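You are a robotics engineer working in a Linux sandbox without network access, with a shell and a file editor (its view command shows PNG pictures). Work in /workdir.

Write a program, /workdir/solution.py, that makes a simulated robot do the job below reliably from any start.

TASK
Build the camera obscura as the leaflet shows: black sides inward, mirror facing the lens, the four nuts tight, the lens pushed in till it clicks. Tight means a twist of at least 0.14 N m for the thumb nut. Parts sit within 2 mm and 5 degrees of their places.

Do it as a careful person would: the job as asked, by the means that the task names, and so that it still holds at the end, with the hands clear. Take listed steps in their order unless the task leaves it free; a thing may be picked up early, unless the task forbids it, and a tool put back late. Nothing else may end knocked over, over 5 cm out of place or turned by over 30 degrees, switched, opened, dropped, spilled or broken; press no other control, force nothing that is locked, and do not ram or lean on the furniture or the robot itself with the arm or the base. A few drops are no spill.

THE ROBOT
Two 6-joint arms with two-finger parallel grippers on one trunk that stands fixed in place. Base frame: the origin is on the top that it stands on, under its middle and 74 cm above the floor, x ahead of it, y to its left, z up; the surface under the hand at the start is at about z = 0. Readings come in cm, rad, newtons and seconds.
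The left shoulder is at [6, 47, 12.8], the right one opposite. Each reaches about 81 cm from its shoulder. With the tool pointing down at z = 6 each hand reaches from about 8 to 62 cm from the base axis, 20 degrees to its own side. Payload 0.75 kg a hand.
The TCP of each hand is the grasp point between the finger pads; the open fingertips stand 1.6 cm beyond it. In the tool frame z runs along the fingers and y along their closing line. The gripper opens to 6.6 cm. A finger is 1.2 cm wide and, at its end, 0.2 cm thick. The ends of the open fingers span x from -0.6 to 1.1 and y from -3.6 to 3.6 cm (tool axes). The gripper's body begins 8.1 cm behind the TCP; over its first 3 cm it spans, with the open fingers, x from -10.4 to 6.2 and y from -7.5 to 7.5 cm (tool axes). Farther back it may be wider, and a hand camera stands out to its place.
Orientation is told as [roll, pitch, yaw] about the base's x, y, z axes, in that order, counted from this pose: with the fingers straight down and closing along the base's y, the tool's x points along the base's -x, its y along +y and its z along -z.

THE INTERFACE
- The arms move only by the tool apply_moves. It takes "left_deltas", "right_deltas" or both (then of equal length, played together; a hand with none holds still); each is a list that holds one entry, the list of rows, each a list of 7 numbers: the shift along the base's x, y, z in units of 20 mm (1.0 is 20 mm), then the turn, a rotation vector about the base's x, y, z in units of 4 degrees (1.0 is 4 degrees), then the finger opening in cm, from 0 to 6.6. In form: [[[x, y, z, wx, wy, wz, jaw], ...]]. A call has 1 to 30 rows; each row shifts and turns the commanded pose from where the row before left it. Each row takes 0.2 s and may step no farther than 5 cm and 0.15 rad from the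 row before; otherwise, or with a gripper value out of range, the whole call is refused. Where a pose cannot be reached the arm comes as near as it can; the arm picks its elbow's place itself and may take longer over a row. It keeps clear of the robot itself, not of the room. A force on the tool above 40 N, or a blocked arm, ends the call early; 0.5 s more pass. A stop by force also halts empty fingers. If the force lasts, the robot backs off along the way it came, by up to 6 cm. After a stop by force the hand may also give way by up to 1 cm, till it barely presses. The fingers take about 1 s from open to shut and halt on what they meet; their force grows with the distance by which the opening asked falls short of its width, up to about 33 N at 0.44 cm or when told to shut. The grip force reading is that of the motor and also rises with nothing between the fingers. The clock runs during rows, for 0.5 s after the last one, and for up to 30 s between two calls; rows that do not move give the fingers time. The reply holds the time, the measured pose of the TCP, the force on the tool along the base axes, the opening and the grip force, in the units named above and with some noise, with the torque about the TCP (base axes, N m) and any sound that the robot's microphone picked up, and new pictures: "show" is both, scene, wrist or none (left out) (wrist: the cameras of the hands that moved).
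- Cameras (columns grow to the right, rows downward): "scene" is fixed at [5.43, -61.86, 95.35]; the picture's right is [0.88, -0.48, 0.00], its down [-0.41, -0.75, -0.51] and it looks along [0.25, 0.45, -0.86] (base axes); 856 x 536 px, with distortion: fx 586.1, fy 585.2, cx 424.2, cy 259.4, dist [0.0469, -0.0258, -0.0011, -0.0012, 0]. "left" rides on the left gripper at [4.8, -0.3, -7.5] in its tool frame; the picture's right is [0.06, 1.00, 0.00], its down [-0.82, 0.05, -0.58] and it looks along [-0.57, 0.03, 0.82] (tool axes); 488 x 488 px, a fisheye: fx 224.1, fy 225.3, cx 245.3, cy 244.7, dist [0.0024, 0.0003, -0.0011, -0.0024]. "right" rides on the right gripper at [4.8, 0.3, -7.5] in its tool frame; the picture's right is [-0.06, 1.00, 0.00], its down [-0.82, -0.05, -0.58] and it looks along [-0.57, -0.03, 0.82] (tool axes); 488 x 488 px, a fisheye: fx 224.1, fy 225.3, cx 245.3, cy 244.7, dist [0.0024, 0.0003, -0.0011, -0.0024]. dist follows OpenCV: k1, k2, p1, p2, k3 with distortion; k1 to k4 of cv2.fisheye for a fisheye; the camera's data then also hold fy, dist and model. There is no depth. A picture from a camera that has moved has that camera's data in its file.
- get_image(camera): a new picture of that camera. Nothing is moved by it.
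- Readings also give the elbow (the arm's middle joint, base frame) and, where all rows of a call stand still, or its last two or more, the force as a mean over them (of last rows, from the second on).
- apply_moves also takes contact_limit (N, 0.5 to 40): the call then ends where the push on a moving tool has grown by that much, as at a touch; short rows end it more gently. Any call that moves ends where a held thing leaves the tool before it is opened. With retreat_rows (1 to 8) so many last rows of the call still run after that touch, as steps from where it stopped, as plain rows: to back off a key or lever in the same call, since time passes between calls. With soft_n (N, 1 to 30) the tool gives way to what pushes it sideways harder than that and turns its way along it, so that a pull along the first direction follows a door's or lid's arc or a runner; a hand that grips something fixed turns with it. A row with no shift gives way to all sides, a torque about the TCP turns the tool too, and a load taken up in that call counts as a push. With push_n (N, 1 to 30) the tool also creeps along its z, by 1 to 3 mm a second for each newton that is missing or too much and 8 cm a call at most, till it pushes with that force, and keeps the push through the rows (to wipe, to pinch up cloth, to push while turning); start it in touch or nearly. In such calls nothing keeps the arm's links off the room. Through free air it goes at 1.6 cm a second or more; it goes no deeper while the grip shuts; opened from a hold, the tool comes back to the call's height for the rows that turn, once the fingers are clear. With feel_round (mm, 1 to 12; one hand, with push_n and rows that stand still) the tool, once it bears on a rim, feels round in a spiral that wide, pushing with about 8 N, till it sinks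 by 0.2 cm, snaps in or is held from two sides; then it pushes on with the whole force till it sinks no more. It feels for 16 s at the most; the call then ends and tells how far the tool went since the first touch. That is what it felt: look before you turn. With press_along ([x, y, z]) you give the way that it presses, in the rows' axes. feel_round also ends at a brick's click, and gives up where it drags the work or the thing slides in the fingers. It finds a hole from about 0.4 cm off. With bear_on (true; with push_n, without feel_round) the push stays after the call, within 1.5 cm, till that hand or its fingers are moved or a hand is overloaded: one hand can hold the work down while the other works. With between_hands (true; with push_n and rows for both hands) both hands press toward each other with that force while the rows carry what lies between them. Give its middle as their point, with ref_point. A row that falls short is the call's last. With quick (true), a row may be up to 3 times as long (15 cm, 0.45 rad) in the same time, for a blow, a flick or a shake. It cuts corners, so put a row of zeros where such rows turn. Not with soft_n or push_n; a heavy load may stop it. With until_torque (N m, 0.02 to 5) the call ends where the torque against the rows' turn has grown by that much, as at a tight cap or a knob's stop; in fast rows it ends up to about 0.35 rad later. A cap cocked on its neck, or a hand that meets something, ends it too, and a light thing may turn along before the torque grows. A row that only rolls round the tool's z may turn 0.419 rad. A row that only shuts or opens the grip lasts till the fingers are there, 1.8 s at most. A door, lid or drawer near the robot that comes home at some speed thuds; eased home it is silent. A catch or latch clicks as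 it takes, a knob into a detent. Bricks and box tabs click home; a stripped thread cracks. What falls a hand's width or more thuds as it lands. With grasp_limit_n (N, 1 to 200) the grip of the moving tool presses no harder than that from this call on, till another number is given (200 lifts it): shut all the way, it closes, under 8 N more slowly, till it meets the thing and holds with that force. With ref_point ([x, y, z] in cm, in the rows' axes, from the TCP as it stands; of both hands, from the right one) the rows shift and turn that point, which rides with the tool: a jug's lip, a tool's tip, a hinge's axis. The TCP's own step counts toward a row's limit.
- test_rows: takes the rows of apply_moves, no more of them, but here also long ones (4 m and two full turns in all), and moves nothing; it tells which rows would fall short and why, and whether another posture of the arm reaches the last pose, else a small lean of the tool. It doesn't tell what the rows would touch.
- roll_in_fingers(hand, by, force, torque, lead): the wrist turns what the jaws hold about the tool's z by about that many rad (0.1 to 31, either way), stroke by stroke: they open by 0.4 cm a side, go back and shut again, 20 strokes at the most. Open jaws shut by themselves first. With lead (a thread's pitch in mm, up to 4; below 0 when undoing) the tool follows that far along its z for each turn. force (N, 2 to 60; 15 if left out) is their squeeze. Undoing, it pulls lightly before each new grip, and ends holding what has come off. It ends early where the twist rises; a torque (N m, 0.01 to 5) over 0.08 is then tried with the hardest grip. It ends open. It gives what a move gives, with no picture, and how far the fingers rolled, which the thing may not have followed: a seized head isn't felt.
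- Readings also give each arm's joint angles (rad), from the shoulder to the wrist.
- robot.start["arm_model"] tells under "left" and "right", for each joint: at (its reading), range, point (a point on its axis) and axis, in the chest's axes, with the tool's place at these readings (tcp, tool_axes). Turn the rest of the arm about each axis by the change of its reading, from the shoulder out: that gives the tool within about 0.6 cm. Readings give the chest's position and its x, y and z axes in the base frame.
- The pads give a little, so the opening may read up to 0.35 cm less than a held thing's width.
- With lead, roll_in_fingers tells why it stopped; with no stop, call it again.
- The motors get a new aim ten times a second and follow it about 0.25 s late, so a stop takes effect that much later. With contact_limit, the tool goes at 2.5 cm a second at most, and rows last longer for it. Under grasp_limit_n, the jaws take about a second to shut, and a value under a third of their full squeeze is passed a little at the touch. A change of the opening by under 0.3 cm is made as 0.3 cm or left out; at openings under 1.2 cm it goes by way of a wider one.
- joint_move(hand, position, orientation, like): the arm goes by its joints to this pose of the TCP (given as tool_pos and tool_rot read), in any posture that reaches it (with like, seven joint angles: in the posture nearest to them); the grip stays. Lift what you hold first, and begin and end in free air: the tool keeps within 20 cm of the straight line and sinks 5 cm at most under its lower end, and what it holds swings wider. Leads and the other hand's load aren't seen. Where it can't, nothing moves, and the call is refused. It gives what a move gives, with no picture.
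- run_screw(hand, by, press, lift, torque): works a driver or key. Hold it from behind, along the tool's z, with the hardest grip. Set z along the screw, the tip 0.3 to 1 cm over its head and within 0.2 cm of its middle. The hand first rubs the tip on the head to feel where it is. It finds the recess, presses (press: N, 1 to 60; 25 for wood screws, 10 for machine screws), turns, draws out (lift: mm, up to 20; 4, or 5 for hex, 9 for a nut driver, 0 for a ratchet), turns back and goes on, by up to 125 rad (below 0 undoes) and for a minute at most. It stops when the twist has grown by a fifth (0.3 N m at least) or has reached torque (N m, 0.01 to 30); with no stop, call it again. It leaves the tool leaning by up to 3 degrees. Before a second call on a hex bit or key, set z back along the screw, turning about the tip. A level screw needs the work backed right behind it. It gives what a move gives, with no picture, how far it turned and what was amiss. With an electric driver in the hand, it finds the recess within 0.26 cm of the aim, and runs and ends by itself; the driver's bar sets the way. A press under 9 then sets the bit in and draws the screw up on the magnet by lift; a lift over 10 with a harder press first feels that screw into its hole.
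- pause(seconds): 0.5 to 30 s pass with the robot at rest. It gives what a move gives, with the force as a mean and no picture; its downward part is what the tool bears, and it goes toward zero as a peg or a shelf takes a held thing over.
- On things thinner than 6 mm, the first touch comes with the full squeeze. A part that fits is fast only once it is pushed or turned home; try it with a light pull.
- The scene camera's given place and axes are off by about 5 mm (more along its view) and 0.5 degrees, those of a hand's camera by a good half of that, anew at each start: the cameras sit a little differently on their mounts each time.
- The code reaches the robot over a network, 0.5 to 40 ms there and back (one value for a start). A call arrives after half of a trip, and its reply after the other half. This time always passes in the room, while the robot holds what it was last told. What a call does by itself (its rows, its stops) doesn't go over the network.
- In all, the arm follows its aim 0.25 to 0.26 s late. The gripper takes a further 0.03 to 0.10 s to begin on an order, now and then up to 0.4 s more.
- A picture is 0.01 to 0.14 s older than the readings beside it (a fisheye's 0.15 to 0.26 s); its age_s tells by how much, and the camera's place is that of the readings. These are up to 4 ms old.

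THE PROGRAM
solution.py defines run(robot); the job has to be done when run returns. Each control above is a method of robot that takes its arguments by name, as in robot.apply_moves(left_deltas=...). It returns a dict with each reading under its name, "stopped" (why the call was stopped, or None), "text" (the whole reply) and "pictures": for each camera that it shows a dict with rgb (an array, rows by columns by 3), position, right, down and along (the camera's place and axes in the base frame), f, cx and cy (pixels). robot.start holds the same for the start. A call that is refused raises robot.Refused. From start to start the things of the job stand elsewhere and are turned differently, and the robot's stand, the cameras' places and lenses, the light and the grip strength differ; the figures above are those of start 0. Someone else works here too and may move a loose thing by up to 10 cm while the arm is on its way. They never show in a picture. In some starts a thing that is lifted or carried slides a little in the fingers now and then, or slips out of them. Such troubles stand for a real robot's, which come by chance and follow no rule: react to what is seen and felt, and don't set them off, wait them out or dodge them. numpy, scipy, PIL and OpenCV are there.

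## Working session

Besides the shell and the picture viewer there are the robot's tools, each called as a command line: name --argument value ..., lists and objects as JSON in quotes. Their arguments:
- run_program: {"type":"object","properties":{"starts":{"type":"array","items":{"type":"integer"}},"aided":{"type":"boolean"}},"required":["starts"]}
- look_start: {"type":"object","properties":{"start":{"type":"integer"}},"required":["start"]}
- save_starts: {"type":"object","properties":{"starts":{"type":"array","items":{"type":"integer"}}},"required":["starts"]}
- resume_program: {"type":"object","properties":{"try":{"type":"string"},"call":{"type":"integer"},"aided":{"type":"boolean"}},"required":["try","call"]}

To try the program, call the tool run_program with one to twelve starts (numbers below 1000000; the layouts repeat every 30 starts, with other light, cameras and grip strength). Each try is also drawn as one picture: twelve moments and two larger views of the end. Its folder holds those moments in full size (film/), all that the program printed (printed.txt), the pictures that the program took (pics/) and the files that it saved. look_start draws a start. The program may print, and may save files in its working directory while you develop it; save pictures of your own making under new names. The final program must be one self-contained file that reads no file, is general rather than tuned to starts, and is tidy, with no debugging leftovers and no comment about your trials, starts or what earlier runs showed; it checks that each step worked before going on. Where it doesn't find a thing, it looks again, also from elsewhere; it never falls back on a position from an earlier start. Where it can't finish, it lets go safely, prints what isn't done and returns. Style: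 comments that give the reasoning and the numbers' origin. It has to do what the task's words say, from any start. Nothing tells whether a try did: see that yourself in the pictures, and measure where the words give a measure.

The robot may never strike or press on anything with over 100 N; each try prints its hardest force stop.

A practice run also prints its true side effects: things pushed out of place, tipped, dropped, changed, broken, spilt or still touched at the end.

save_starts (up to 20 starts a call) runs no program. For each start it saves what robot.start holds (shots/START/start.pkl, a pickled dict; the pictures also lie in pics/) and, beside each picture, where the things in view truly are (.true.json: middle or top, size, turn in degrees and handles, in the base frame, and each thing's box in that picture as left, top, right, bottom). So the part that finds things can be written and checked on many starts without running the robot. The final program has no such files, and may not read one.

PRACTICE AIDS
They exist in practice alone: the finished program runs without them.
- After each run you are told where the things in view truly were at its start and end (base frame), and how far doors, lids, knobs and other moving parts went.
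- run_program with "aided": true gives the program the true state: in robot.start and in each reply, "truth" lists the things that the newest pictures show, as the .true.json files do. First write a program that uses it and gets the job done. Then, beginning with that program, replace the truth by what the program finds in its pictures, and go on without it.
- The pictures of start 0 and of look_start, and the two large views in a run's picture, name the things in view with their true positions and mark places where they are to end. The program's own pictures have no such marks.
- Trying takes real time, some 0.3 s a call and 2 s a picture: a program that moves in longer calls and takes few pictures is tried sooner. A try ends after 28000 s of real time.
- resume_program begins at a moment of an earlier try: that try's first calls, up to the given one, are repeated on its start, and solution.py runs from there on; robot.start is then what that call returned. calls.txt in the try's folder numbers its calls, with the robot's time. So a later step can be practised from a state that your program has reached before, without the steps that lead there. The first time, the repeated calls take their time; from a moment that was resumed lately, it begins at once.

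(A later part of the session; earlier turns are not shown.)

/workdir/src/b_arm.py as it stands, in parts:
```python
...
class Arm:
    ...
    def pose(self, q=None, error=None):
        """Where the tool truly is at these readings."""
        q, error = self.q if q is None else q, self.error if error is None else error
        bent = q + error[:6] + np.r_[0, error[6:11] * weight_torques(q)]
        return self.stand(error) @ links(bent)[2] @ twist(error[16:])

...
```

```bash
cd /workdir; cat > dev/nutlog.sh <<'E'
grep -h "roll\|stop\|in tool\| nut 0" /workdir/runs/$1/log.txt | sed 's/clock//; s/the commanded pose.*//; s/(the readings are.*stop)//; s/deg .*//; s/  */ /g; s/nut in tool//; s/\[\]//; s/stopped in row//' | cut -c1-150 | awk '/^ roll/{on=1} !on{next} /tips/{printf "%s ", $0; next} / nut 0/{printf "%s",$0; next} /roll -2.80|roll 0.00/{next} {print}' | head -$2; echo
E
for s in 24 18 11; do sh dev/nutlog.sh 057_start$s 18; done
```

```text
 roll 2.85 q5 2.827 h 0.66 off [ 0.65 -0.28] T [-0.31, 0.19, 0.05] gap 1.93 grip 31.0 z (11.2, -45.0, 0) 209.4 
 59 nut 0.62 mm [-1.7 -3.7 0.4]   [-0.16 -0.15 1.37] [0.07 0.04] tips 0.26  roll 2.85 q5 2.820 h 0.34 off [-0.26 4.32] T [-0.22, 0.11, -0.03] gap 2.03 grip 5.9 z (11.1, 0.0, 0) 224.6 
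 66 nut 0.66 mm [-0.2 -0.6 0.5]   [-0.19 -0.12 1.44] [0.07 0.04] tips 0.28  roll 2.85 q5 2.825 h 0.42 off [0.28 3.77] T [-0.18, 0.11, 0.03] gap 2.03 grip 2.8 z (11.1, 76.0, 0) 237.7 
 75 nut 0.69 mm [-0.1 -0.4 0.4]   [-0.04 0.03 1.38] [0.07 0.04] tips 0.15  roll 2.85 q5 2.822 h 0.10 off [-0.17 3.88] T [-0.19, 0.15, -0.02] gap 2.03 grip 3.0 z (11.0, 144.0, 0) 250.7 
 84 nut 0.62 mm [0.3 0.1 0.4]   [-0.13 -0.03 1.61] [0.07 0.04] tips 0.31  roll 2.85 q5 2.821 h 0.27 off [0.2 6.19] T [-0.14, 0.1, 0.04] gap 1.99 grip 3.8 z (10.9, -165.0, 0) 261.7 
 90 nut 0.68 mm [0.2 0.4 0.5]   [-0.07 -0.04 1.63] [0.07 0.04] tips 0.27  roll 2.85 q5 2.833 h 0.39 off [-0.22 5.2 ] T [-0.19, 0.08, 0.03] gap 1.96 grip 2.7 z (10.9, -91.0, 0) 273.2 
 96 nut 0.58 mm [-0.4 -0.4 0.4]   [0.01 0.02 1.66] [0.07 0.04] tips 0.23  roll 2.85 q5 2.840 h 0.17 off [-0.49 2.16] T [-0.16, 0.12, 0.0] gap 2.03 grip 2.6 z (10.8, -40.0, 0) 285.4 
 103 nut 0.65 mm [-0.9 -2.5 0.4]   [-0.08 0. 1.84] [0.07 0.04] tips 0.36  roll 2.85 q5 2.840 h 0.49 off [1.1 5.33] T [-0.15, 0.12, 0.02] gap 2.06 grip 2.4 z (10.8, -78.0, 0) 297.6 
 110 nut 0.59 mm [ 1. -0.5 0.3]   [0.04 0.14 1.86] [0.07 0.04] tips 0.30  roll 2.85 q5 2.827 h 0.26 off [-0.45 5.86] T [-0.16, 0.09, 0.02] gap 2.03 grip 3.2 z (10.8, -79.0, 0) 311.4 
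 119 nut 0.36 0.36 mm [-0. -0. 0.1]  119 nut 0.36 mm [-0.8 -0.8 0.2]   [-0.07 -0.06 1.85] [0.07 0.04] tips 0.28  roll 1.50 q5 0.578 h 0.39 off [-3.25 -2.1 ] T [0.05, 0.01, -0.09] gap 1.93 grip 31.5 z (10.8, -88.0, 0) 324.2  13 (right hand): the torque grew by th
 128 nut 0.35 0.34 mm [-0.1 -0.1 0.2]  128 nut 0.35 mm [-0.4 -0.6 0.3]   [-0.1 0.04 1.85] [0.07 0.04] tips 0.32  roll 0.01 q5 0.011 h 0.42 off [-1.82 -2.88] T [-0.2, 0.2, 0.09] gap 1.93 grip 31.3 z (10.8, -89.0, 0) 331.6 
 roll 0.03 q5 0.022 h 0.42 off [-1.9 -2.93] T [-0.04, -0.14, 0.16] gap 1.93 grip 31.2 z (10.8, -89.0, 0) 332.6 
 roll 0.06 q5 0.051 h 0.42 off [-2.01 -2.82] T [0.0, 0.03, 0.15] gap 1.93 grip 30.8 z (10.8, -89.0, 0) 333.6 
 roll 0.08 q5 0.075 h 0.42 off [-2.05 -2.8 ] T [0.01, 0.0, 0.22] gap 1.93 grip 31.6 z (10.8, -89.0, 0) 334.5 
 roll 0.11 q5 0.102 h 0.42 off [-2.2 -2.75] T [0.02, 0.02, 0.22] gap 1.93 grip 30.6 z (10.8, -89.0, 0) 335.4 
 roll 0.13 q5 0.128 h 0.42 off [-2.23 -2.72] T [-0.02, 0.08, 0.23] gap 1.93 grip 30.8 z (10.8, -89.0, 0) 336.4 
 roll 0.16 q5 0.149 h 0.42 off [-2.3 -2.67] T [0.15, 0.03, 0.22] gap 1.93 grip 31.3 z (10.8, -89.0, 0) 337.3 
 145 nut 0.46 0.50 mm [-1.2 -2.1 3.8]  148 nut 0.62 mm [-1.1 0.2 0.4]  150 nut 0.51 mm [-0.2 0.1 0.7]  152 nut 0.40 mm [-0.3 -0.1 0.9]  152 nut 0.46 0.47 mm [-0.2 -0.6 1. ]  roll 2.85 q5 2.823 h 0.51 off [-2.98 0.69] T [-0.37, 0.12, -0.02] gap 1.93 grip 31.2 z (11.2, -88.0, 0) 382.1 

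 roll 2.85 q5 2.819 h 0.39 off [2.18 0.21] T [0.34, 0.0, 0.03] gap 1.96 grip 32.8 z (11.2, -155.0, 0) 147.6 
 46 nut 0.75 mm [1.2 1.9 0.5]   [-0.06 -0.07 1.43] [0.1 0.05] tips 0.34  roll 2.85 q5 2.831 h -0.07 off [ 2.58 -1.3 ] T [0.2, 0.06, 0.02] gap 2.03 grip 2.6 z (11.1, -85.0, 0) 164.1 
 55 nut 0.62 mm [-0.4 -0. 0.5]   [-0.04 -0.09 1.43] [0.1 0.05] tips 0.27  roll 2.85 q5 2.822 h -0.11 off [ 2.71 -0.62] T [0.16, 0.04, 0.06] gap 2.03 grip 2.4 z (11.1, -21.0, 0) 176.5 
 62 nut 0.61 mm [-0.4 1. 0.5]   [-0.2 -0.08 1.6 ] [0.1 0.05] tips 0.38  roll 2.85 q5 2.826 h 0.08 off [ 4.36 -2.43] T [0.15, 0.11, 0.04] gap 2.03 grip 3.0 z (11.0, 33.0, 0) 189.1 
 70 nut 0.68 mm [-0.1 -0.1 0.5]   [-0.03 -0.06 1.55] [0.1 0.05] tips 0.27  roll 2.85 q5 2.836 h -0.12 off [ 2.87 -1.02] T [0.16, 0.01, -0.01] gap 2.03 grip 0.5 z (10.9, 107.0, 0) 201.3 
 77 nut 0.66 mm [0.2 0.9 0.6]   [-0.07 -0.04 1.62] [0.1 0.05] tips 0.28  roll 2.85 q5 2.833 h -0.08 off [ 3.69 -2.23] T [0.13, 0.05, 0.0] gap 2.01 grip 2.2 z (10.9, -172.0, 0) 212.9 
 84 nut 0.63 mm [-0.1 -0.1 0.6]   [ 0. -0.08 1.74] [0.1 0.05] tips 0.34  roll 2.85 q5 2.838 h -0.01 off [ 3.5 -2.48] T [0.18, 0.07, 0.0] gap 2.03 grip 1.6 z (10.8, -91.0, 0) 225.1 
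 91 nut 0.54 mm [-0.1 0. 0.5]   [-0.09 -0.03 1.81] [0.1 0.05] tips 0.33  roll 2.85 q5 2.822 h 0.07 off [ 4.24 -2.04] T [0.15, 0.02, 0.01] gap 2.05 grip 2.8 z (10.8, -176.0, 0) 237.3 
 98 nut 0.55 mm [ 1.1 -0.3 0.5]   [-0.09 -0. 1.89] [0.1 0.05] tips 0.35  roll 2.85 q5 0.577 h 0.85 off [4.82 8.19] T [-0.06, -0.05, 0.0] gap 0.04 grip 0.0 z (10.8, 171.0, 0) 249.3  10 (left hand): the held thing left the t
 105 nut 0.15 0.44 mm [17.3 -8.1 0.3]  105 nut 0.44 mm [15. -6.2 0.3]   [-0.08 -0.01 1.9 ] [0.1 0.05] tips 0.34  roll 1.50 q5 0.365 h 0.30 off [-2.93 1.54] T [-0.12, -0.21, -0.14] gap 1.94 grip 33.7 z (10.8, 162.0, 0) 259.8  9 (left hand): the torque grew by the
 114 nut 0.46 mm [-1.7 -1. 0.3]   [-0.03 -0.08 1.95] [0.1 0.05] tips 0.41  roll 0.01 q5 -0.010 h 0.36 off [-0.81 0.89] T [0.1, -0.07, 0.27] gap 1.94 grip 32.7 z (10.8, 162.0, 0) 266.9 
 roll 0.03 q5 0.017 h 0.36 off [-0.78 0.84] T [0.18, 0.03, 0.24] gap 1.96 grip 33.1 z (10.8, 162.0, 0) 267.8 
 roll 0.06 q5 0.046 h 0.36 off [-0.71 0.85] T [0.09, -0.1, 0.22] gap 1.96 grip 33.1 z (10.8, 162.0, 0) 268.8 
 roll 0.08 q5 0.072 h 0.37 off [-0.66 0.89] T [0.1, -0.09, 0.17] gap 1.96 grip 32.6 z (10.8, 162.0, 0) 269.7 
 roll 0.11 q5 0.095 h 0.38 off [-0.95 1.31] T [-0.01, 0.09, 0.16] gap 1.96 grip 33.3 z (10.8, 162.0, 0) 270.8 
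 roll 0.13 q5 0.125 h 0.39 off [-0.67 0.88] T [0.11, 0.01, 0.15] gap 1.96 grip 33.0 z (10.8, 162.0, 0) 271.8 
 roll 0.16 q5 0.152 h 0.40 off [-0.96 1.45] T [-0.15, -0.15, 0.13] gap 1.96 grip 32.8 z (10.8, 162.0, 0) 272.7 
 131 nut 0.58 0.58 mm [-0.3 2.3 4. ]  134 nut 0.58 mm [-1.5 0.9 0.5]  136 nut 0.49 mm [-0. 0.1 0.8]  142 nut 0.52 mm [-0.3 -0.8 1.6]  roll 2.85 q5 2.828 h 0.65 off [ 1.89 -0.8 ] T [0.15, 0.02, 0.02] gap 1.94 grip 33.1 z (10.8, 162.0, 0) 316.9 

 roll 2.85 q5 2.822 h 0.58 off [-1.88 1.76] T [-0.33, 0.14, 0.04] gap 1.93 grip 25.4 z (11.2, -116.0, 0) 154.1 
 52 nut 0.71 mm [-2. -1. 0.5]   [-0.15 -0.01 1.49] [0.11 0.04] tips 0.38  roll 2.85 q5 2.821 h 0.22 off [0. 3.28] T [-0.2, 0.14, 0.02] gap 2.02 grip 5.6 z (11.1, -74.0, 0) 168.6 
 58 nut 0.62 mm [ 0.3 -0.8 0.4]   [-0. -0.11 1.46] [0.11 0.04] tips 0.28  roll 2.85 q5 2.830 h 0.04 off [-0.15 2.31] T [-0.24, 0.09, 0.05] gap 2.01 grip 6.8 z (11.1, -35.0, 0) 180.4 
 65 nut 0.64 mm [ 0.5 -1.7 0.5]   [-0.24 -0.04 1.56] [0.11 0.04] tips 0.32  roll 2.85 q5 2.826 h 0.23 off [-1.23 4.29] T [-0.23, 0.13, 0.04] gap 2.01 grip 6.4 z (11.0, 4.0, 0) 193.7 
 74 nut 0.65 mm [-0.1 -0. 0.4]   [-0.19 0.02 1.69] [0.11 0.04] tips 0.38  roll 2.85 q5 2.827 h 0.22 off [-1.06 3.35] T [-0.16, 0.07, 0.02] gap 2.01 grip 6.8 z (10.9, 45.0, 0) 204.9 
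 80 nut 0.62 mm [-0.5 -0.9 0.4]   [-0.11 0.02 1.7 ] [0.11 0.04] tips 0.33  roll 2.85 q5 2.833 h 0.12 off [-0.56 2.88] T [-0.17, 0.05, 0.01] gap 2.01 grip 6.6 z (10.8, 85.0, 0) 216.2 
 86 nut 0.76 mm [ 0.8 -0.9 0.4]   [-0.02 -0. 1.67] [0.11 0.04] tips 0.23  roll 2.85 q5 2.831 h -0.21 off [-3.1 3.57] T [-0.21, 0.04, 0.03] gap 2.02 grip 5.5 z (10.8, -135.0, 0) 227.6 
 92 nut 0.62 mm [-2.2 1.3 0.5]   [-0.08 -0.03 1.83] [0.11 0.04] tips 0.33  roll 2.85 q5 1.146 h 0.85 off [-15.62 0.16] T [0.14, 0.05, -0.02] gap 0.68 grip 5.7 z (10.8, -144.0, 0) 238.9  11 (right hand): the held thing left t
 99 nut 0.07 0.11 mm [-5.6 13.6 0. ]  99 nut 0.11 mm [-1.9 16.8 -0. ]  stop:  1 (right hand): the force on the tool passed its limit at 48 N ; 
  [-0.16 0.14 3.17] [0.11 0.04] tips 1.57  roll 2.85 q5 2.820 h 1.96 off [-0.4 6.98] T [-0.17, 0.07, 0.0] gap 0.00 grip 4.5 z (10.8, -152.0, 0) 252.4 
 108 nut 0.09 0.43 mm [-9.7 6.8 0.1]  108 nut 0.43 mm [-12.3 3.2 0.1]   [-0.1 0.03 1.99] [0.11 0.04] tips 0.39  roll 1.50 q5 0.231 h 0.49 off [-1.89 -1.89] T [0.03, 0.09, -0.12] gap 1.96 grip 24.9 z (10.8, -160.0, 0) 263.6  6 (right hand): the torque grew by th
 117 nut 0.37 0.37 mm [ 0. -0.1 0.1]  117 nut 0.37 mm [-0.1 0.1 0.3]   [-0.18 -0.09 1.95] [0.11 0.04] tips 0.38  roll 0.01 q5 0.007 h 0.54 off [-1.12 -2.75] T [-0.09, 0.0, 0.08] gap 1.95 grip 24.8 z (10.8, -160.0, 0) 270.9 
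 roll 0.04 q5 0.035 h 0.55 off [-1.35 -2.63] T [-0.01, 0.13, 0.07] gap 1.93 grip 24.8 z (10.8, -160.0, 0) 271.8 
 roll 0.06 q5 0.053 h 0.56 off [-1.42 -2.6 ] T [0.01, 0.01, 0.16] gap 1.93 grip 25.1 z (10.8, -160.0, 0) 272.7 
 roll 0.09 q5 0.082 h 0.58 off [-1.58 -2.48] T [0.02, 0.02, 0.17] gap 1.93 grip 24.8 z (10.9, -160.0, 0) 273.7 
 roll 0.11 q5 0.104 h 0.62 off [-1.82 -2.32] T [0.0, 0.07, 0.19] gap 1.93 grip 25.0 z (10.9, -160.0, 0) 274.6 
 roll 0.14 q5 0.134 h 0.64 off [-1.9 -2.1] T [-0.05, 0.12, 0.18] gap 1.93 grip 24.9 z (10.9, -160.0, 0) 275.5 
 roll 0.16 q5 0.154 h 0.64 off [-2.13 -1.76] T [-0.06, 0.08, 0.24] gap 1.93 grip 24.9 z (10.9, -160.0, 0) 276.4 
```

```bash
cd /workdir; ls; wc -l src/*.py; mkdir -p backup/src_2330 && cp src/*.py backup/src_2330/
```

```text
a.png
b.png
backup
dev
pics
runs
shots
solution.py
src
start0
    81 src/a_geo.py
   107 src/b_arm.py
   241 src/c_shapes.py
   221 src/d_vision.py
   253 src/e_find.py
   278 src/f_rig.py
    89 src/g_survey.py
   225 src/h_plan.py
   461 src/i_hand.py
   191 src/j_job.py
  2147 total
```

```bash
cd /workdir; cat src/a_geo.py src/b_arm.py src/c_shapes.py
```

```text
import collections
import functools
import itertools

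import cv2
import numpy as np
from scipy.sparse import csr_matrix
from scipy.sparse.csgraph import dijkstra
from scipy.spatial.transform import Rotation

# ---------------------------------------------------------------- frames (cm, rad)

EYE = np.eye(4)
DEG = np.pi / 180


def frame(place=(0, 0, 0), axes=EYE[:3, :3]):
    T = EYE.copy()
    T[:3, :3], T[:3, 3] = axes, place
    return T


def turn(vector):
    return cv2.Rodrigues(np.array(vector, float))[0]


def twist(six):
    """A shift and a rotation vector as a frame."""
    return frame(six[:3], turn(six[3:]))


def untwist(T):
    return np.r_[T[:3, 3], Rotation.from_matrix(T[:3, :3]).as_rotvec()]


def shift(x=0., y=0., z=0.):
    return frame((x, y, z))


def about(axis, angle):
    c, s, T = np.cos(angle), np.sin(angle), EYE.copy()
    i, j = (axis + 1) % 3, (axis + 2) % 3
    T[i, i], T[i, j], T[j, i], T[j, j] = c, -s, s, c
    return T


def flat(x, y, yaw, z=0.):
    return shift(x, y, z) @ about(2, yaw)


def yaw_of(T):
    return np.arctan2(T[1, 0], T[0, 0])


def inv(T):
    return frame(-T[:3, 3] @ T[:3, :3], T[:3, :3].T)


def at(T, points):
    return np.asarray(points, float) @ T[:3, :3].T + T[:3, 3]


def norm(v):
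    return np.sqrt(np.square(v).sum(-1))


def unit(v):
    return v / (norm(v)[..., None] + 1e-12)


def wrap(angle):
    return (angle + np.pi) % (2 * np.pi) - np.pi


def offset(A, B):
    """The shift and the turn, along the base's axes, that lead from frame A to frame B."""
    return np.r_[B[:3, 3] - A[:3, 3], untwist(B @ inv(A))[3:]]


def moved(T, six):
    return frame(T[:3, 3] + six[:3], turn(six[3:]) @ T[:3, :3])
from a_geo import *

# ---------------------------------------------------------------- arms

DOWN = about(1, np.pi)  # the tool's axes where its orientation reads zero
OPEN = 6.6
# Link lengths and joint ranges as in robot.start["arm_model"], without its locked third joint.
ELBOW_OUT, UPPER_ARM, FOREARM, HAND = 5.95, 30., 30., 19.98
LOW = np.array([-3.05, -1.81, .03, -3.05, -1.83, -3.05])
HIGH = np.array([3.05, 1.22, 3.10, 3.05, 2.15, 3.05])
PLAY = np.array([3, 10.3, 7.5, 2.5, 3, 3.5]) * 1e-3  # the joints' usual dead zones, either way; each arm learns its own
# The true tool differs from the read one by an offset of each joint, a sag of five joints per
# N m of weight, a shift and tilt of the shoulder, and a shift and turn of the tool. These are
# the expected sizes of those 22 numbers; their values are measured anew with the cameras.
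ERROR_SIZE = np.r_[np.array([1, 1.2, 1.5, 3, 3, 3, .1, .3, .8, .8, .8]) * DEG,
                   .6, .3, .6, .3 * DEG, .3 * DEG, .15, .1, .3, [.25 * DEG] * 3]


def links(q):
    """Frames of the upper arm, forearm and tool, seen from the shoulder."""
    upper = about(2, q[0]) @ about(1, q[1])
    fore = upper @ shift(ELBOW_OUT, 0, UPPER_ARM) @ about(1, q[2])
    wrist = fore @ shift(z=FOREARM) @ about(2, q[3]) @ about(1, q[4]) @ about(2, q[5])
    return upper, fore, wrist @ shift(z=HAND)


def joint_angles(T):
    """The elbow-up inverse of links(); None beyond reach."""
    wrist = T[:3, 3] - HAND * T[:3, 2]
    upper, kink = np.hypot(ELBOW_OUT, UPPER_ARM), np.arctan2(ELBOW_OUT, UPPER_ARM)
    cosine = (wrist @ wrist - upper ** 2 - FOREARM ** 2) / (2 * upper * FOREARM)
    if abs(cosine) >= 1:
        return None
    bend, waist = np.arccos(cosine), np.arctan2(wrist[1], wrist[0])
    pitch = (np.arctan2(np.hypot(*wrist[:2]), wrist[2]) - kink
             - np.arctan2(FOREARM * np.sin(bend), upper + FOREARM * cosine))
    M = (about(2, waist) @ about(1, pitch + bend + kink)).T @ T
    return np.array([waist, pitch, bend + kink, np.arctan2(M[1, 2], M[0, 2]),
                     np.arccos(np.clip(M[2, 2], -1, 1)), np.arctan2(M[2, 1], -M[2, 0])])


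def weight_torques(q):
    """About what the links' weight (some 0.8 kg each) twists the joints with, in N m."""
    upper, fore, tool = links(q)
    elbow, wrist = fore[:3, 3], at(fore, (0, 0, FOREARM))
    middles = np.array([.7 * elbow, (elbow + wrist) / 2, at(tool, (-1, 0, 8 - HAND))])
    hinges = [(0, 0 * elbow, upper[:3, 1]), (1, elbow, fore[:3, 1]), (2, wrist, fore[:3, 2]),
              (2, wrist, (fore @ about(2, q[3]))[:3, 1]), (2, wrist, tool[:3, 2])]
    levers = [((middles[first:] - point).sum(0), axis) for first, point, axis in hinges]
    return .08 * np.array([lever[0] * axis[1] - lever[1] * axis[0] for lever, axis in levers])


def droop(q):
    """How far below its command a joint hangs, friction aside. An arm's aim is where its joints would rest without friction."""
    return np.array([0, 4 + 2.8 * weight_torques(q)[0], 6.5, 0, 0, 0]) * 1e-3


class Arm:
    """One arm: its readings, what they truly mean, and where its motors are aimed."""

    def __init__(self, name, start):
        self.name, self.side = name, 1 if name == "left" else -1
        self.shoulder = np.add(start["chest position"], start["arm_model"][name]["point"][1])
        self.error = np.zeros(len(ERROR_SIZE))
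        self.note(start)
        self.aim, self.jaw, self.load = self.q, OPEN, None
        self.play, self.heading = PLAY.copy(), np.zeros(6)
        picture = start["pictures"][name]
        axes = np.stack([picture[key] for key in ("right", "down", "along")], 1)
        self.mount = twist(untwist(inv(self.as_read(self.q)) @ frame(picture["position"], axes)))

    def note(self, reply):
        axes = Rotation.from_euler("xyz", reply[self.name + "_tool_rot"]).as_matrix()
        q = joint_angles(frame(reply[self.name + "_tool_pos"] - self.shoulder, axes) @ DOWN)
        self.q, self.gap = self.q if q is None else q, reply[self.name + "_finger_gap"]

    def stick(self, q):
        """How far each motor's aim has to lead its joint before friction lets go; at the shoulder this grows with the load."""
        return self.play + np.array([0, 1.55e-3 * abs(weight_torques(q)[0]), 0, 0, 0, 0])

    def as_read(self, q):
        return shift(*self.shoulder) @ links(q)[2]

    def stand(self, error):
        return frame(self.shoulder + error[11:14], turn([*error[14:16], 0]))

    def pose(self, q=None, error=None):
        """Where the tool truly is at these readings."""
        q, error = self.q if q is None else q, self.error if error is None else error
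        bent = q + error[:6] + np.r_[0, error[6:11] * weight_torques(q)]
        return self.stand(error) @ links(bent)[2] @ twist(error[16:])

    def angles(self, T):
        """The readings at which the tool is truly at T; None beyond reach."""
        q = joint_angles(inv(self.stand(self.error)) @ T @ inv(twist(self.error[16:])))
        if q is None:
            return None
        q = q - self.error[:6]
        return q - np.r_[0, self.error[6:11] * weight_torques(q)]

    def rows(self, aims):
        """Rows for apply_moves that take the motors' aim through these joint angles, 5 cm and 0.15 rad a row at most."""
        poses, rows = [self.as_read(q) for q in (self.aim, *aims)], []
        for step in map(offset, poses, poses[1:]):
            pieces = int(max(norm(step[:3]) / 4.9, norm(step[3:]) / .147)) + 1
            rows += [[*(step / pieces / np.repeat([2, 4 * DEG], 3)).tolist(), self.jaw]] * pieces
        return rows
from b_arm import *

# ---------------------------------------------------------------- shapes

TABLE, WOOD, BRASS, BLACK, PALE, HOLE, ANY = range(7)
# Each stuff's usual colour as a share of the table's; ANY (the mirror, glass) may show anything.
TINT = np.array([[1, 1, 1], [.62, .42, .36], [.75, .6, .25], [.2, .21, .25], [.95, 1, 1.15], [.15, .1, .08], [0, 0, 0]])
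# A solid is drawn out along one axis; its outline is given in the two that follow (y, z for x).
ALONG = {"x": np.eye(3)[:, [1, 2, 0]], "y": np.eye(3)[:, [2, 0, 1]], "z": np.eye(3)}


def following(points):
    return np.roll(points, -1, 0)


class Prism:
    """A convex outline drawn out from low to high; face is (direction, stuff) for one odd face."""

    def __init__(self, outline, low, high, stuff, axis="z", face=None, top=None):
        axes, count = ALONG[axis], len(outline)
        below = np.c_[outline, np.full(count, low)] @ axes.T
        above = np.c_[top or outline, np.full(count, high)] @ axes.T
        sides = unit(np.cross(following(below) - below, above - below))
        sides *= np.sign(sides[0] @ (below[0] - below.mean(0)))
        self.normals = np.vstack([sides, -axes[:, 2], axes[:, 2]])
        self.levels = np.r_[(sides * below).sum(1), -low, high]
        self.stuff = np.full(count + 2, stuff)
        if face:
            self.stuff[np.argmax(self.normals @ face[0])] = face[1]
        self.lines = np.stack([np.vstack([below, above, below]), np.vstack([following(below), following(above), above])], 1)

    def hit(self, eye, rays):
        slope = self.normals @ rays.T
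        reach = (self.levels - self.normals @ eye)[:, None] / np.where(np.abs(slope) < 1e-9, 1e-9, slope)
        enter = np.where(slope < 0, reach, -np.inf)
        face, near = enter.argmax(0), enter.max(0)
        met = (near > 0) & (near < np.where(slope < 0, np.inf, reach).min(0))
        return np.where(met, near, np.inf), self.normals[face], self.stuff[face]

    def distance(self, points):
        return (self.normals @ points.T - self.levels[:, None]).max(0)

    def outline(self, eye):
        return self.lines


class Rod:
    """A cylinder."""

    def __init__(self, middle, radius, low, high, stuff, axis="z"):
        self.axes, self.middle, self.stuff = ALONG[axis], np.array([*middle, 0.]), stuff
        self.radius, self.low, self.high = radius, low, high
        angles = np.arange(24) * np.pi / 12
        rings = [self.point(angles, level) for level in (low, high)]
        self.lines = np.stack([np.vstack(rings), np.vstack([following(ring) for ring in rings])], 1)

    def point(self, angles, level):
        local = np.c_[self.radius * np.cos(angles), self.radius * np.sin(angles), np.full(len(angles), level)]
        return (local + self.middle) @ self.axes.T

    def hit(self, eye, rays):
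        eye, rays = eye @ self.axes - self.middle, rays @ self.axes
        a, b = np.square(rays[:, :2]).sum(1) + 1e-12, rays[:, :2] @ eye[:2]
        square = b * b - a * (eye[:2] @ eye[:2] - self.radius ** 2)
        root = np.sqrt(np.maximum(square, 0))
        ends = np.array([[self.low - eye[2]], [self.high - eye[2]]]) / np.where(np.abs(rays[:, 2]) < 1e-9, 1e-9, rays[:, 2])
        side, near = (-b - root) / a, np.maximum((-b - root) / a, ends.min(0))
        met = (square > 0) & (near > 0) & (near < np.minimum((root - b) / a, ends.max(0)))
        normals = np.where((side >= near)[:, None], (eye + near[:, None] * rays) * [1, 1, 0] / self.radius,
                           -np.sign(rays) * [0, 0, 1])
        return np.where(met, near, np.inf), normals @ self.axes.T, np.full(len(rays), self.stuff)

    def distance(self, points):
        points = points @ self.axes - self.middle
        return np.maximum(norm(points[:, :2]) - self.radius, np.maximum(self.low - points[:, 2], points[:, 2] - self.high))

    def outline(self, eye):
        x, y, _ = eye @ self.axes - self.middle
        if np.hypot(x, y) < 1.2 * self.radius:
            return self.lines
        grazing = np.arctan2(y, x) + np.array([1, -1]) * np.arccos(self.radius / np.hypot(x, y))
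        return np.vstack([self.lines, np.stack([self.point(grazing, self.low), self.point(grazing, self.high)], 1)])


def spread(lines, lengths, step):
    """Points along these lines, one for each step of the given lengths, and the lines' directions there."""
    ends = np.cumsum(lengths)
    places = np.arange(step / 2, ends[-1], step)
    which = np.searchsorted(ends, places)
    way = lines[which, 1] - lines[which, 0]
    return lines[which, 1] - way * ((ends[which] - places) / lengths[which])[:, None], unit(way)


class Shape:
    def __init__(self, *solids):
        self.solids = solids
        lines = np.vstack([solid.lines for solid in solids])
        self.low, self.high = lines.min((0, 1)), lines.max((0, 1))
        self.middle = (self.low + self.high) / 2
        self.radius = norm(lines - self.middle).max()
        self.skin = spread(lines, norm(lines[:, 1] - lines[:, 0]), max(.4, self.radius / 20))[0]

    def distance(self, points):
        """At most the points' distance from the shape; below zero inside it."""
        return np.min([solid.distance(points) for solid in self.solids], 0)


class Thing:
    pivot = EYE

    def __init__(self, shape, T, name=""):
        self.shape, self.T, self.name = shape, T, name

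    @property
    def middle(self):
        return at(self.T, self.shape.middle)

    @property
    def members(self):
        return [self]

    def put(self, T):
        self.T = T


class Group:
    """Things that move as one, in the frame of the first."""
    pivot = EYE

    def __init__(self, *members):
        self.members = list(members)

    @property
    def T(self):
        return self.members[0].T

    def put(self, T):
        change = twist(untwist(T @ inv(self.T)))
        for member in self.members:
            member.T = change @ member.T


def corners(x, y):
    x, y = [(-a, a) if np.isscalar(a) else a for a in (x, y)]
    return [(x[0], y[0]), (x[1], y[0]), (x[1], y[1]), (x[0], y[1])]


def box(x, y, z, stuff, **more):
    """x and y are spans, or half widths about zero."""
    return Prism(corners(x, y), *z, stuff, **more)


def fence(x, inner, outer, z, stuff):
    """Four walls round a square whose middle is at this x."""
    return [box((x - outer, x + outer), y, z, stuff) for y in ((-outer, -inner), (inner, outer))] + \
           [box((x + a, x + b), inner, z, stuff) for a, b in ((-outer, -inner), (inner, outer))]


def panel(half):
    return box(half, .2, (0, PANEL_HEIGHT), WOOD, face=((0, 1, 0), BLACK))


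# The kit's parts, measured in close pictures. Each has z = 0 at its underside. The base's -x is the lens end.
RODS = [(7.2, 4.3), (7.2, -4.3), (-7.2, -4.3), (-7.2, 4.3)]
FLOOR, POCKET, ROD_TOP, PANEL_HEIGHT, BORE, WINDOW, KNOB = 1.8, 1.4, 11., 7.6, 3.8, 2., -3.65
BASE = Shape(box(9.5, 6.4, (0, POCKET), WOOD), box(9.25, 6.15, (POCKET, FLOOR), WOOD), box(6, 4, (FLOOR, FLOOR + .01), BLACK),
             *fence(WINDOW, 2.77, 3.07, (FLOOR, 2.2), BRASS), *[Rod(place, .2, FLOOR, ROD_TOP, BRASS) for place in RODS])
MIRROR = Shape(Prism([(0, -2.7), (0, 2.7), (6.2, 2.7), (.9, -2.7)], -2.7, 2.7, BLACK, "y"),
               Prism([(1, -2.56), (6.02, 2.56), (6.08, 2.56), (1.06, -2.56)], -2.5, 2.5, ANY, "y"))
POST = Shape(*[box(x, y, (0, 8), WOOD) for x, y in (  # grooved on its +x and +y faces
    ((-1.1, .6), (-1.1, .6)), ((.6, 1.1), (-1.1, -.25)), ((-1.1, -.25), (.6, 1.1)), ((.6, 1.1), (.25, 1.1)), ((.25, .6), (.6, 1.1)))],
    Rod((0, 0), .3, -.005, 8.005, HOLE))
SIDE, END = Shape(panel(6.55)), Shape(panel(3.65))
BOARD = Shape(panel(3.65), Rod((BORE, 0), 1.8, -1.2, -.2, BRASS, "y"), Rod((BORE, 0), 1.53, -1.205, .205, ANY, "y"))
PLATE = Shape(*[box(x, y, (0, .8), WOOD) for x, y in (
    ((-8.3, -.6), 5.4), ((4.6, 8.3), 5.4), ((-.6, 4.6), (2.6, 5.4)), ((-.6, 4.6), (-5.4, -2.6)))],
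    *fence(WINDOW, 2.98, 3.23, (.8, 1.32), BRASS), Rod((KNOB, 0), .88, 1.4, 2.75, BRASS),
    *[Rod(place, .3, .75, .805, HOLE) for place in RODS])
NUT = Shape(Rod((0, 0), 1, 0, 1.2, BRASS), Rod((0, 0), .23, 1.1, 1.205, HOLE))
SCREEN = Shape(*fence(0, 2.5, 2.9, (0, 1.4), WOOD), box(2.5, 2.5, (0, .8), PALE))
HOOD = Shape(box((-3.6, -3.33), 3.6, (0, 5.5), BLACK), box((3.33, 3.6), 3.33, (0, 2.15), BLACK),
             *[Prism([(0, -3.33), (0, 3.6), (2, 3.6), (5.5, -1.3), (5.5, -3.33)], *y, BLACK, "y") for y in ((-3.6, -3.33), (3.33, 3.6))])
STAND = Shape(box(3, 3, (0, .75), WOOD), *[box(3, y, (.75, 1.8), WOOD) for y in ((.26, 1.16), (-1.16, -.26))])
# The lens alone has its origin on its axis, where the spigot begins.
LENS = Shape(Rod((0, 0), 1.85, -2.8, 0, BRASS, "x"), Rod((0, 0), 1.95, -3.5, -2.8, BRASS, "x"),
             Rod((0, 0), 1.45, 0, 1.18, BRASS, "x"), Rod((0, 0), 1.59, -3.505, -3.4, BLACK, "x"))
CRADLE = Shape(box((-3.8, .3), 2.8, (0, .6), WOOD), *[box((-3.8, .3), y, (.6, 1.62), WOOD) for y in ((2.04, 2.8), (-2.8, -2.04))])
# The leaflet is an A3 sheet on a wedge, with 1 cm to spare. It is told by its three rows of four brown drawings.
LEAFLET = Shape(Prism([(0, -1), (0, 15), (28, 15), (28, 13.5)], -22.2, 22.2, ANY, "y"))
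DRAWN_AT = (3.1, 10.7, 18.6)
DRAWINGS = Shape(*[box((.52 * z - .3, .52 * z + .3), (y - 2, y + 2), (z - 1, z + 1), WOOD) for z in DRAWN_AT for y in (-15.3, -5, 5, 15.6)])

# The robot, as far as it hides things or could touch them.
TIP = 1.7  # how far the fingers end beyond the TCP
RAIL = box((-4, 3), 8, (-11, -7.9), ANY)  # what the hand's own camera sees of the palm
RAIL_SHAPE = Shape(RAIL)
PALM = Shape(box((-10.4, 6.2), 7.5, (-12, -8.1), ANY), box((3.6, 6), 1.6, (-8.1, -7), ANY), box((-8, 5), 5, (-24, -12), ANY))
LINKS = Shape(box((-3.5, 4), 5.5, (-4, UPPER_ARM + 4), ANY)), Shape(box(4, 4.5, (-4, FOREARM + 3), ANY))
ARM_FOOT = Shape(Rod((0, 0), 11.3, 0, 2, ANY), Rod((0, 0), 7.5, 2, 16, ANY), box((-17, 0), 5, (0, 8), ANY))
MAST = Shape(Rod((0, 0), 4.9, 0, 4.5, ANY), Rod((0, 0), 4.2, 4.5, 6.5, ANY), Rod((0, 0), 3.1, 6.5, 12.5, ANY))
POLE = Shape(Prism(corners((-2, 1.5), 1.7), 10, 60, ANY, top=corners((-19, -15.5), 1.7)))  # leans back from the mast


def fingers(gap):
    """The two tapered blades, and the thicker roots behind them."""
    blades, roots = [], []
    for side in (1, -1):
        def section(x, y):
            return corners(x, side * (gap / 2 + np.array(y)))
        blades.append(Prism(section((-2.36, 1.94), (.585, 2.73)), -4.3, TIP, BLACK, top=section((-.23, .76), (0, .18))))
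        roots.append(Prism(section((-2.5, 3.45), (.2, 2.9)), -8.2, -4.3, ANY, top=section((-2.5, 3.3), (.2, 2.8))))
    return blades, roots


@functools.cache
def finger_shape(gap):
    return Shape(*sum(fingers(gap), []))


def hand_parts(tool, gap):
    return [Thing(finger_shape(round(gap, 1)), tool, "fingers"), Thing(PALM, tool, "palm")]


def arm_parts(arm, q):
    return [Thing(shape, shift(*arm.shoulder) @ T, "arm") for shape, T in zip(LINKS, links(q))]


def clearance(movers, obstacles, far=4.):
    """About the least distance between two sets of things, as far as it is under far."""
    for mover, obstacle in itertools.product(movers, obstacles):
        if norm(mover.middle - obstacle.middle) < mover.shape.radius + obstacle.shape.radius + far:
            for a, b in ((mover, obstacle), (obstacle, mover)):
                points = at(inv(a.T) @ b.T, b.shape.skin)
                near = points[((points > a.shape.low - far) & (points < a.shape.high + far)).all(1)]
                if len(near):
                    far = min(far, a.shape.distance(near).min())
    return far


def lowest(thing):
    return at(thing.T, thing.shape.skin)[:, 2].min()
```

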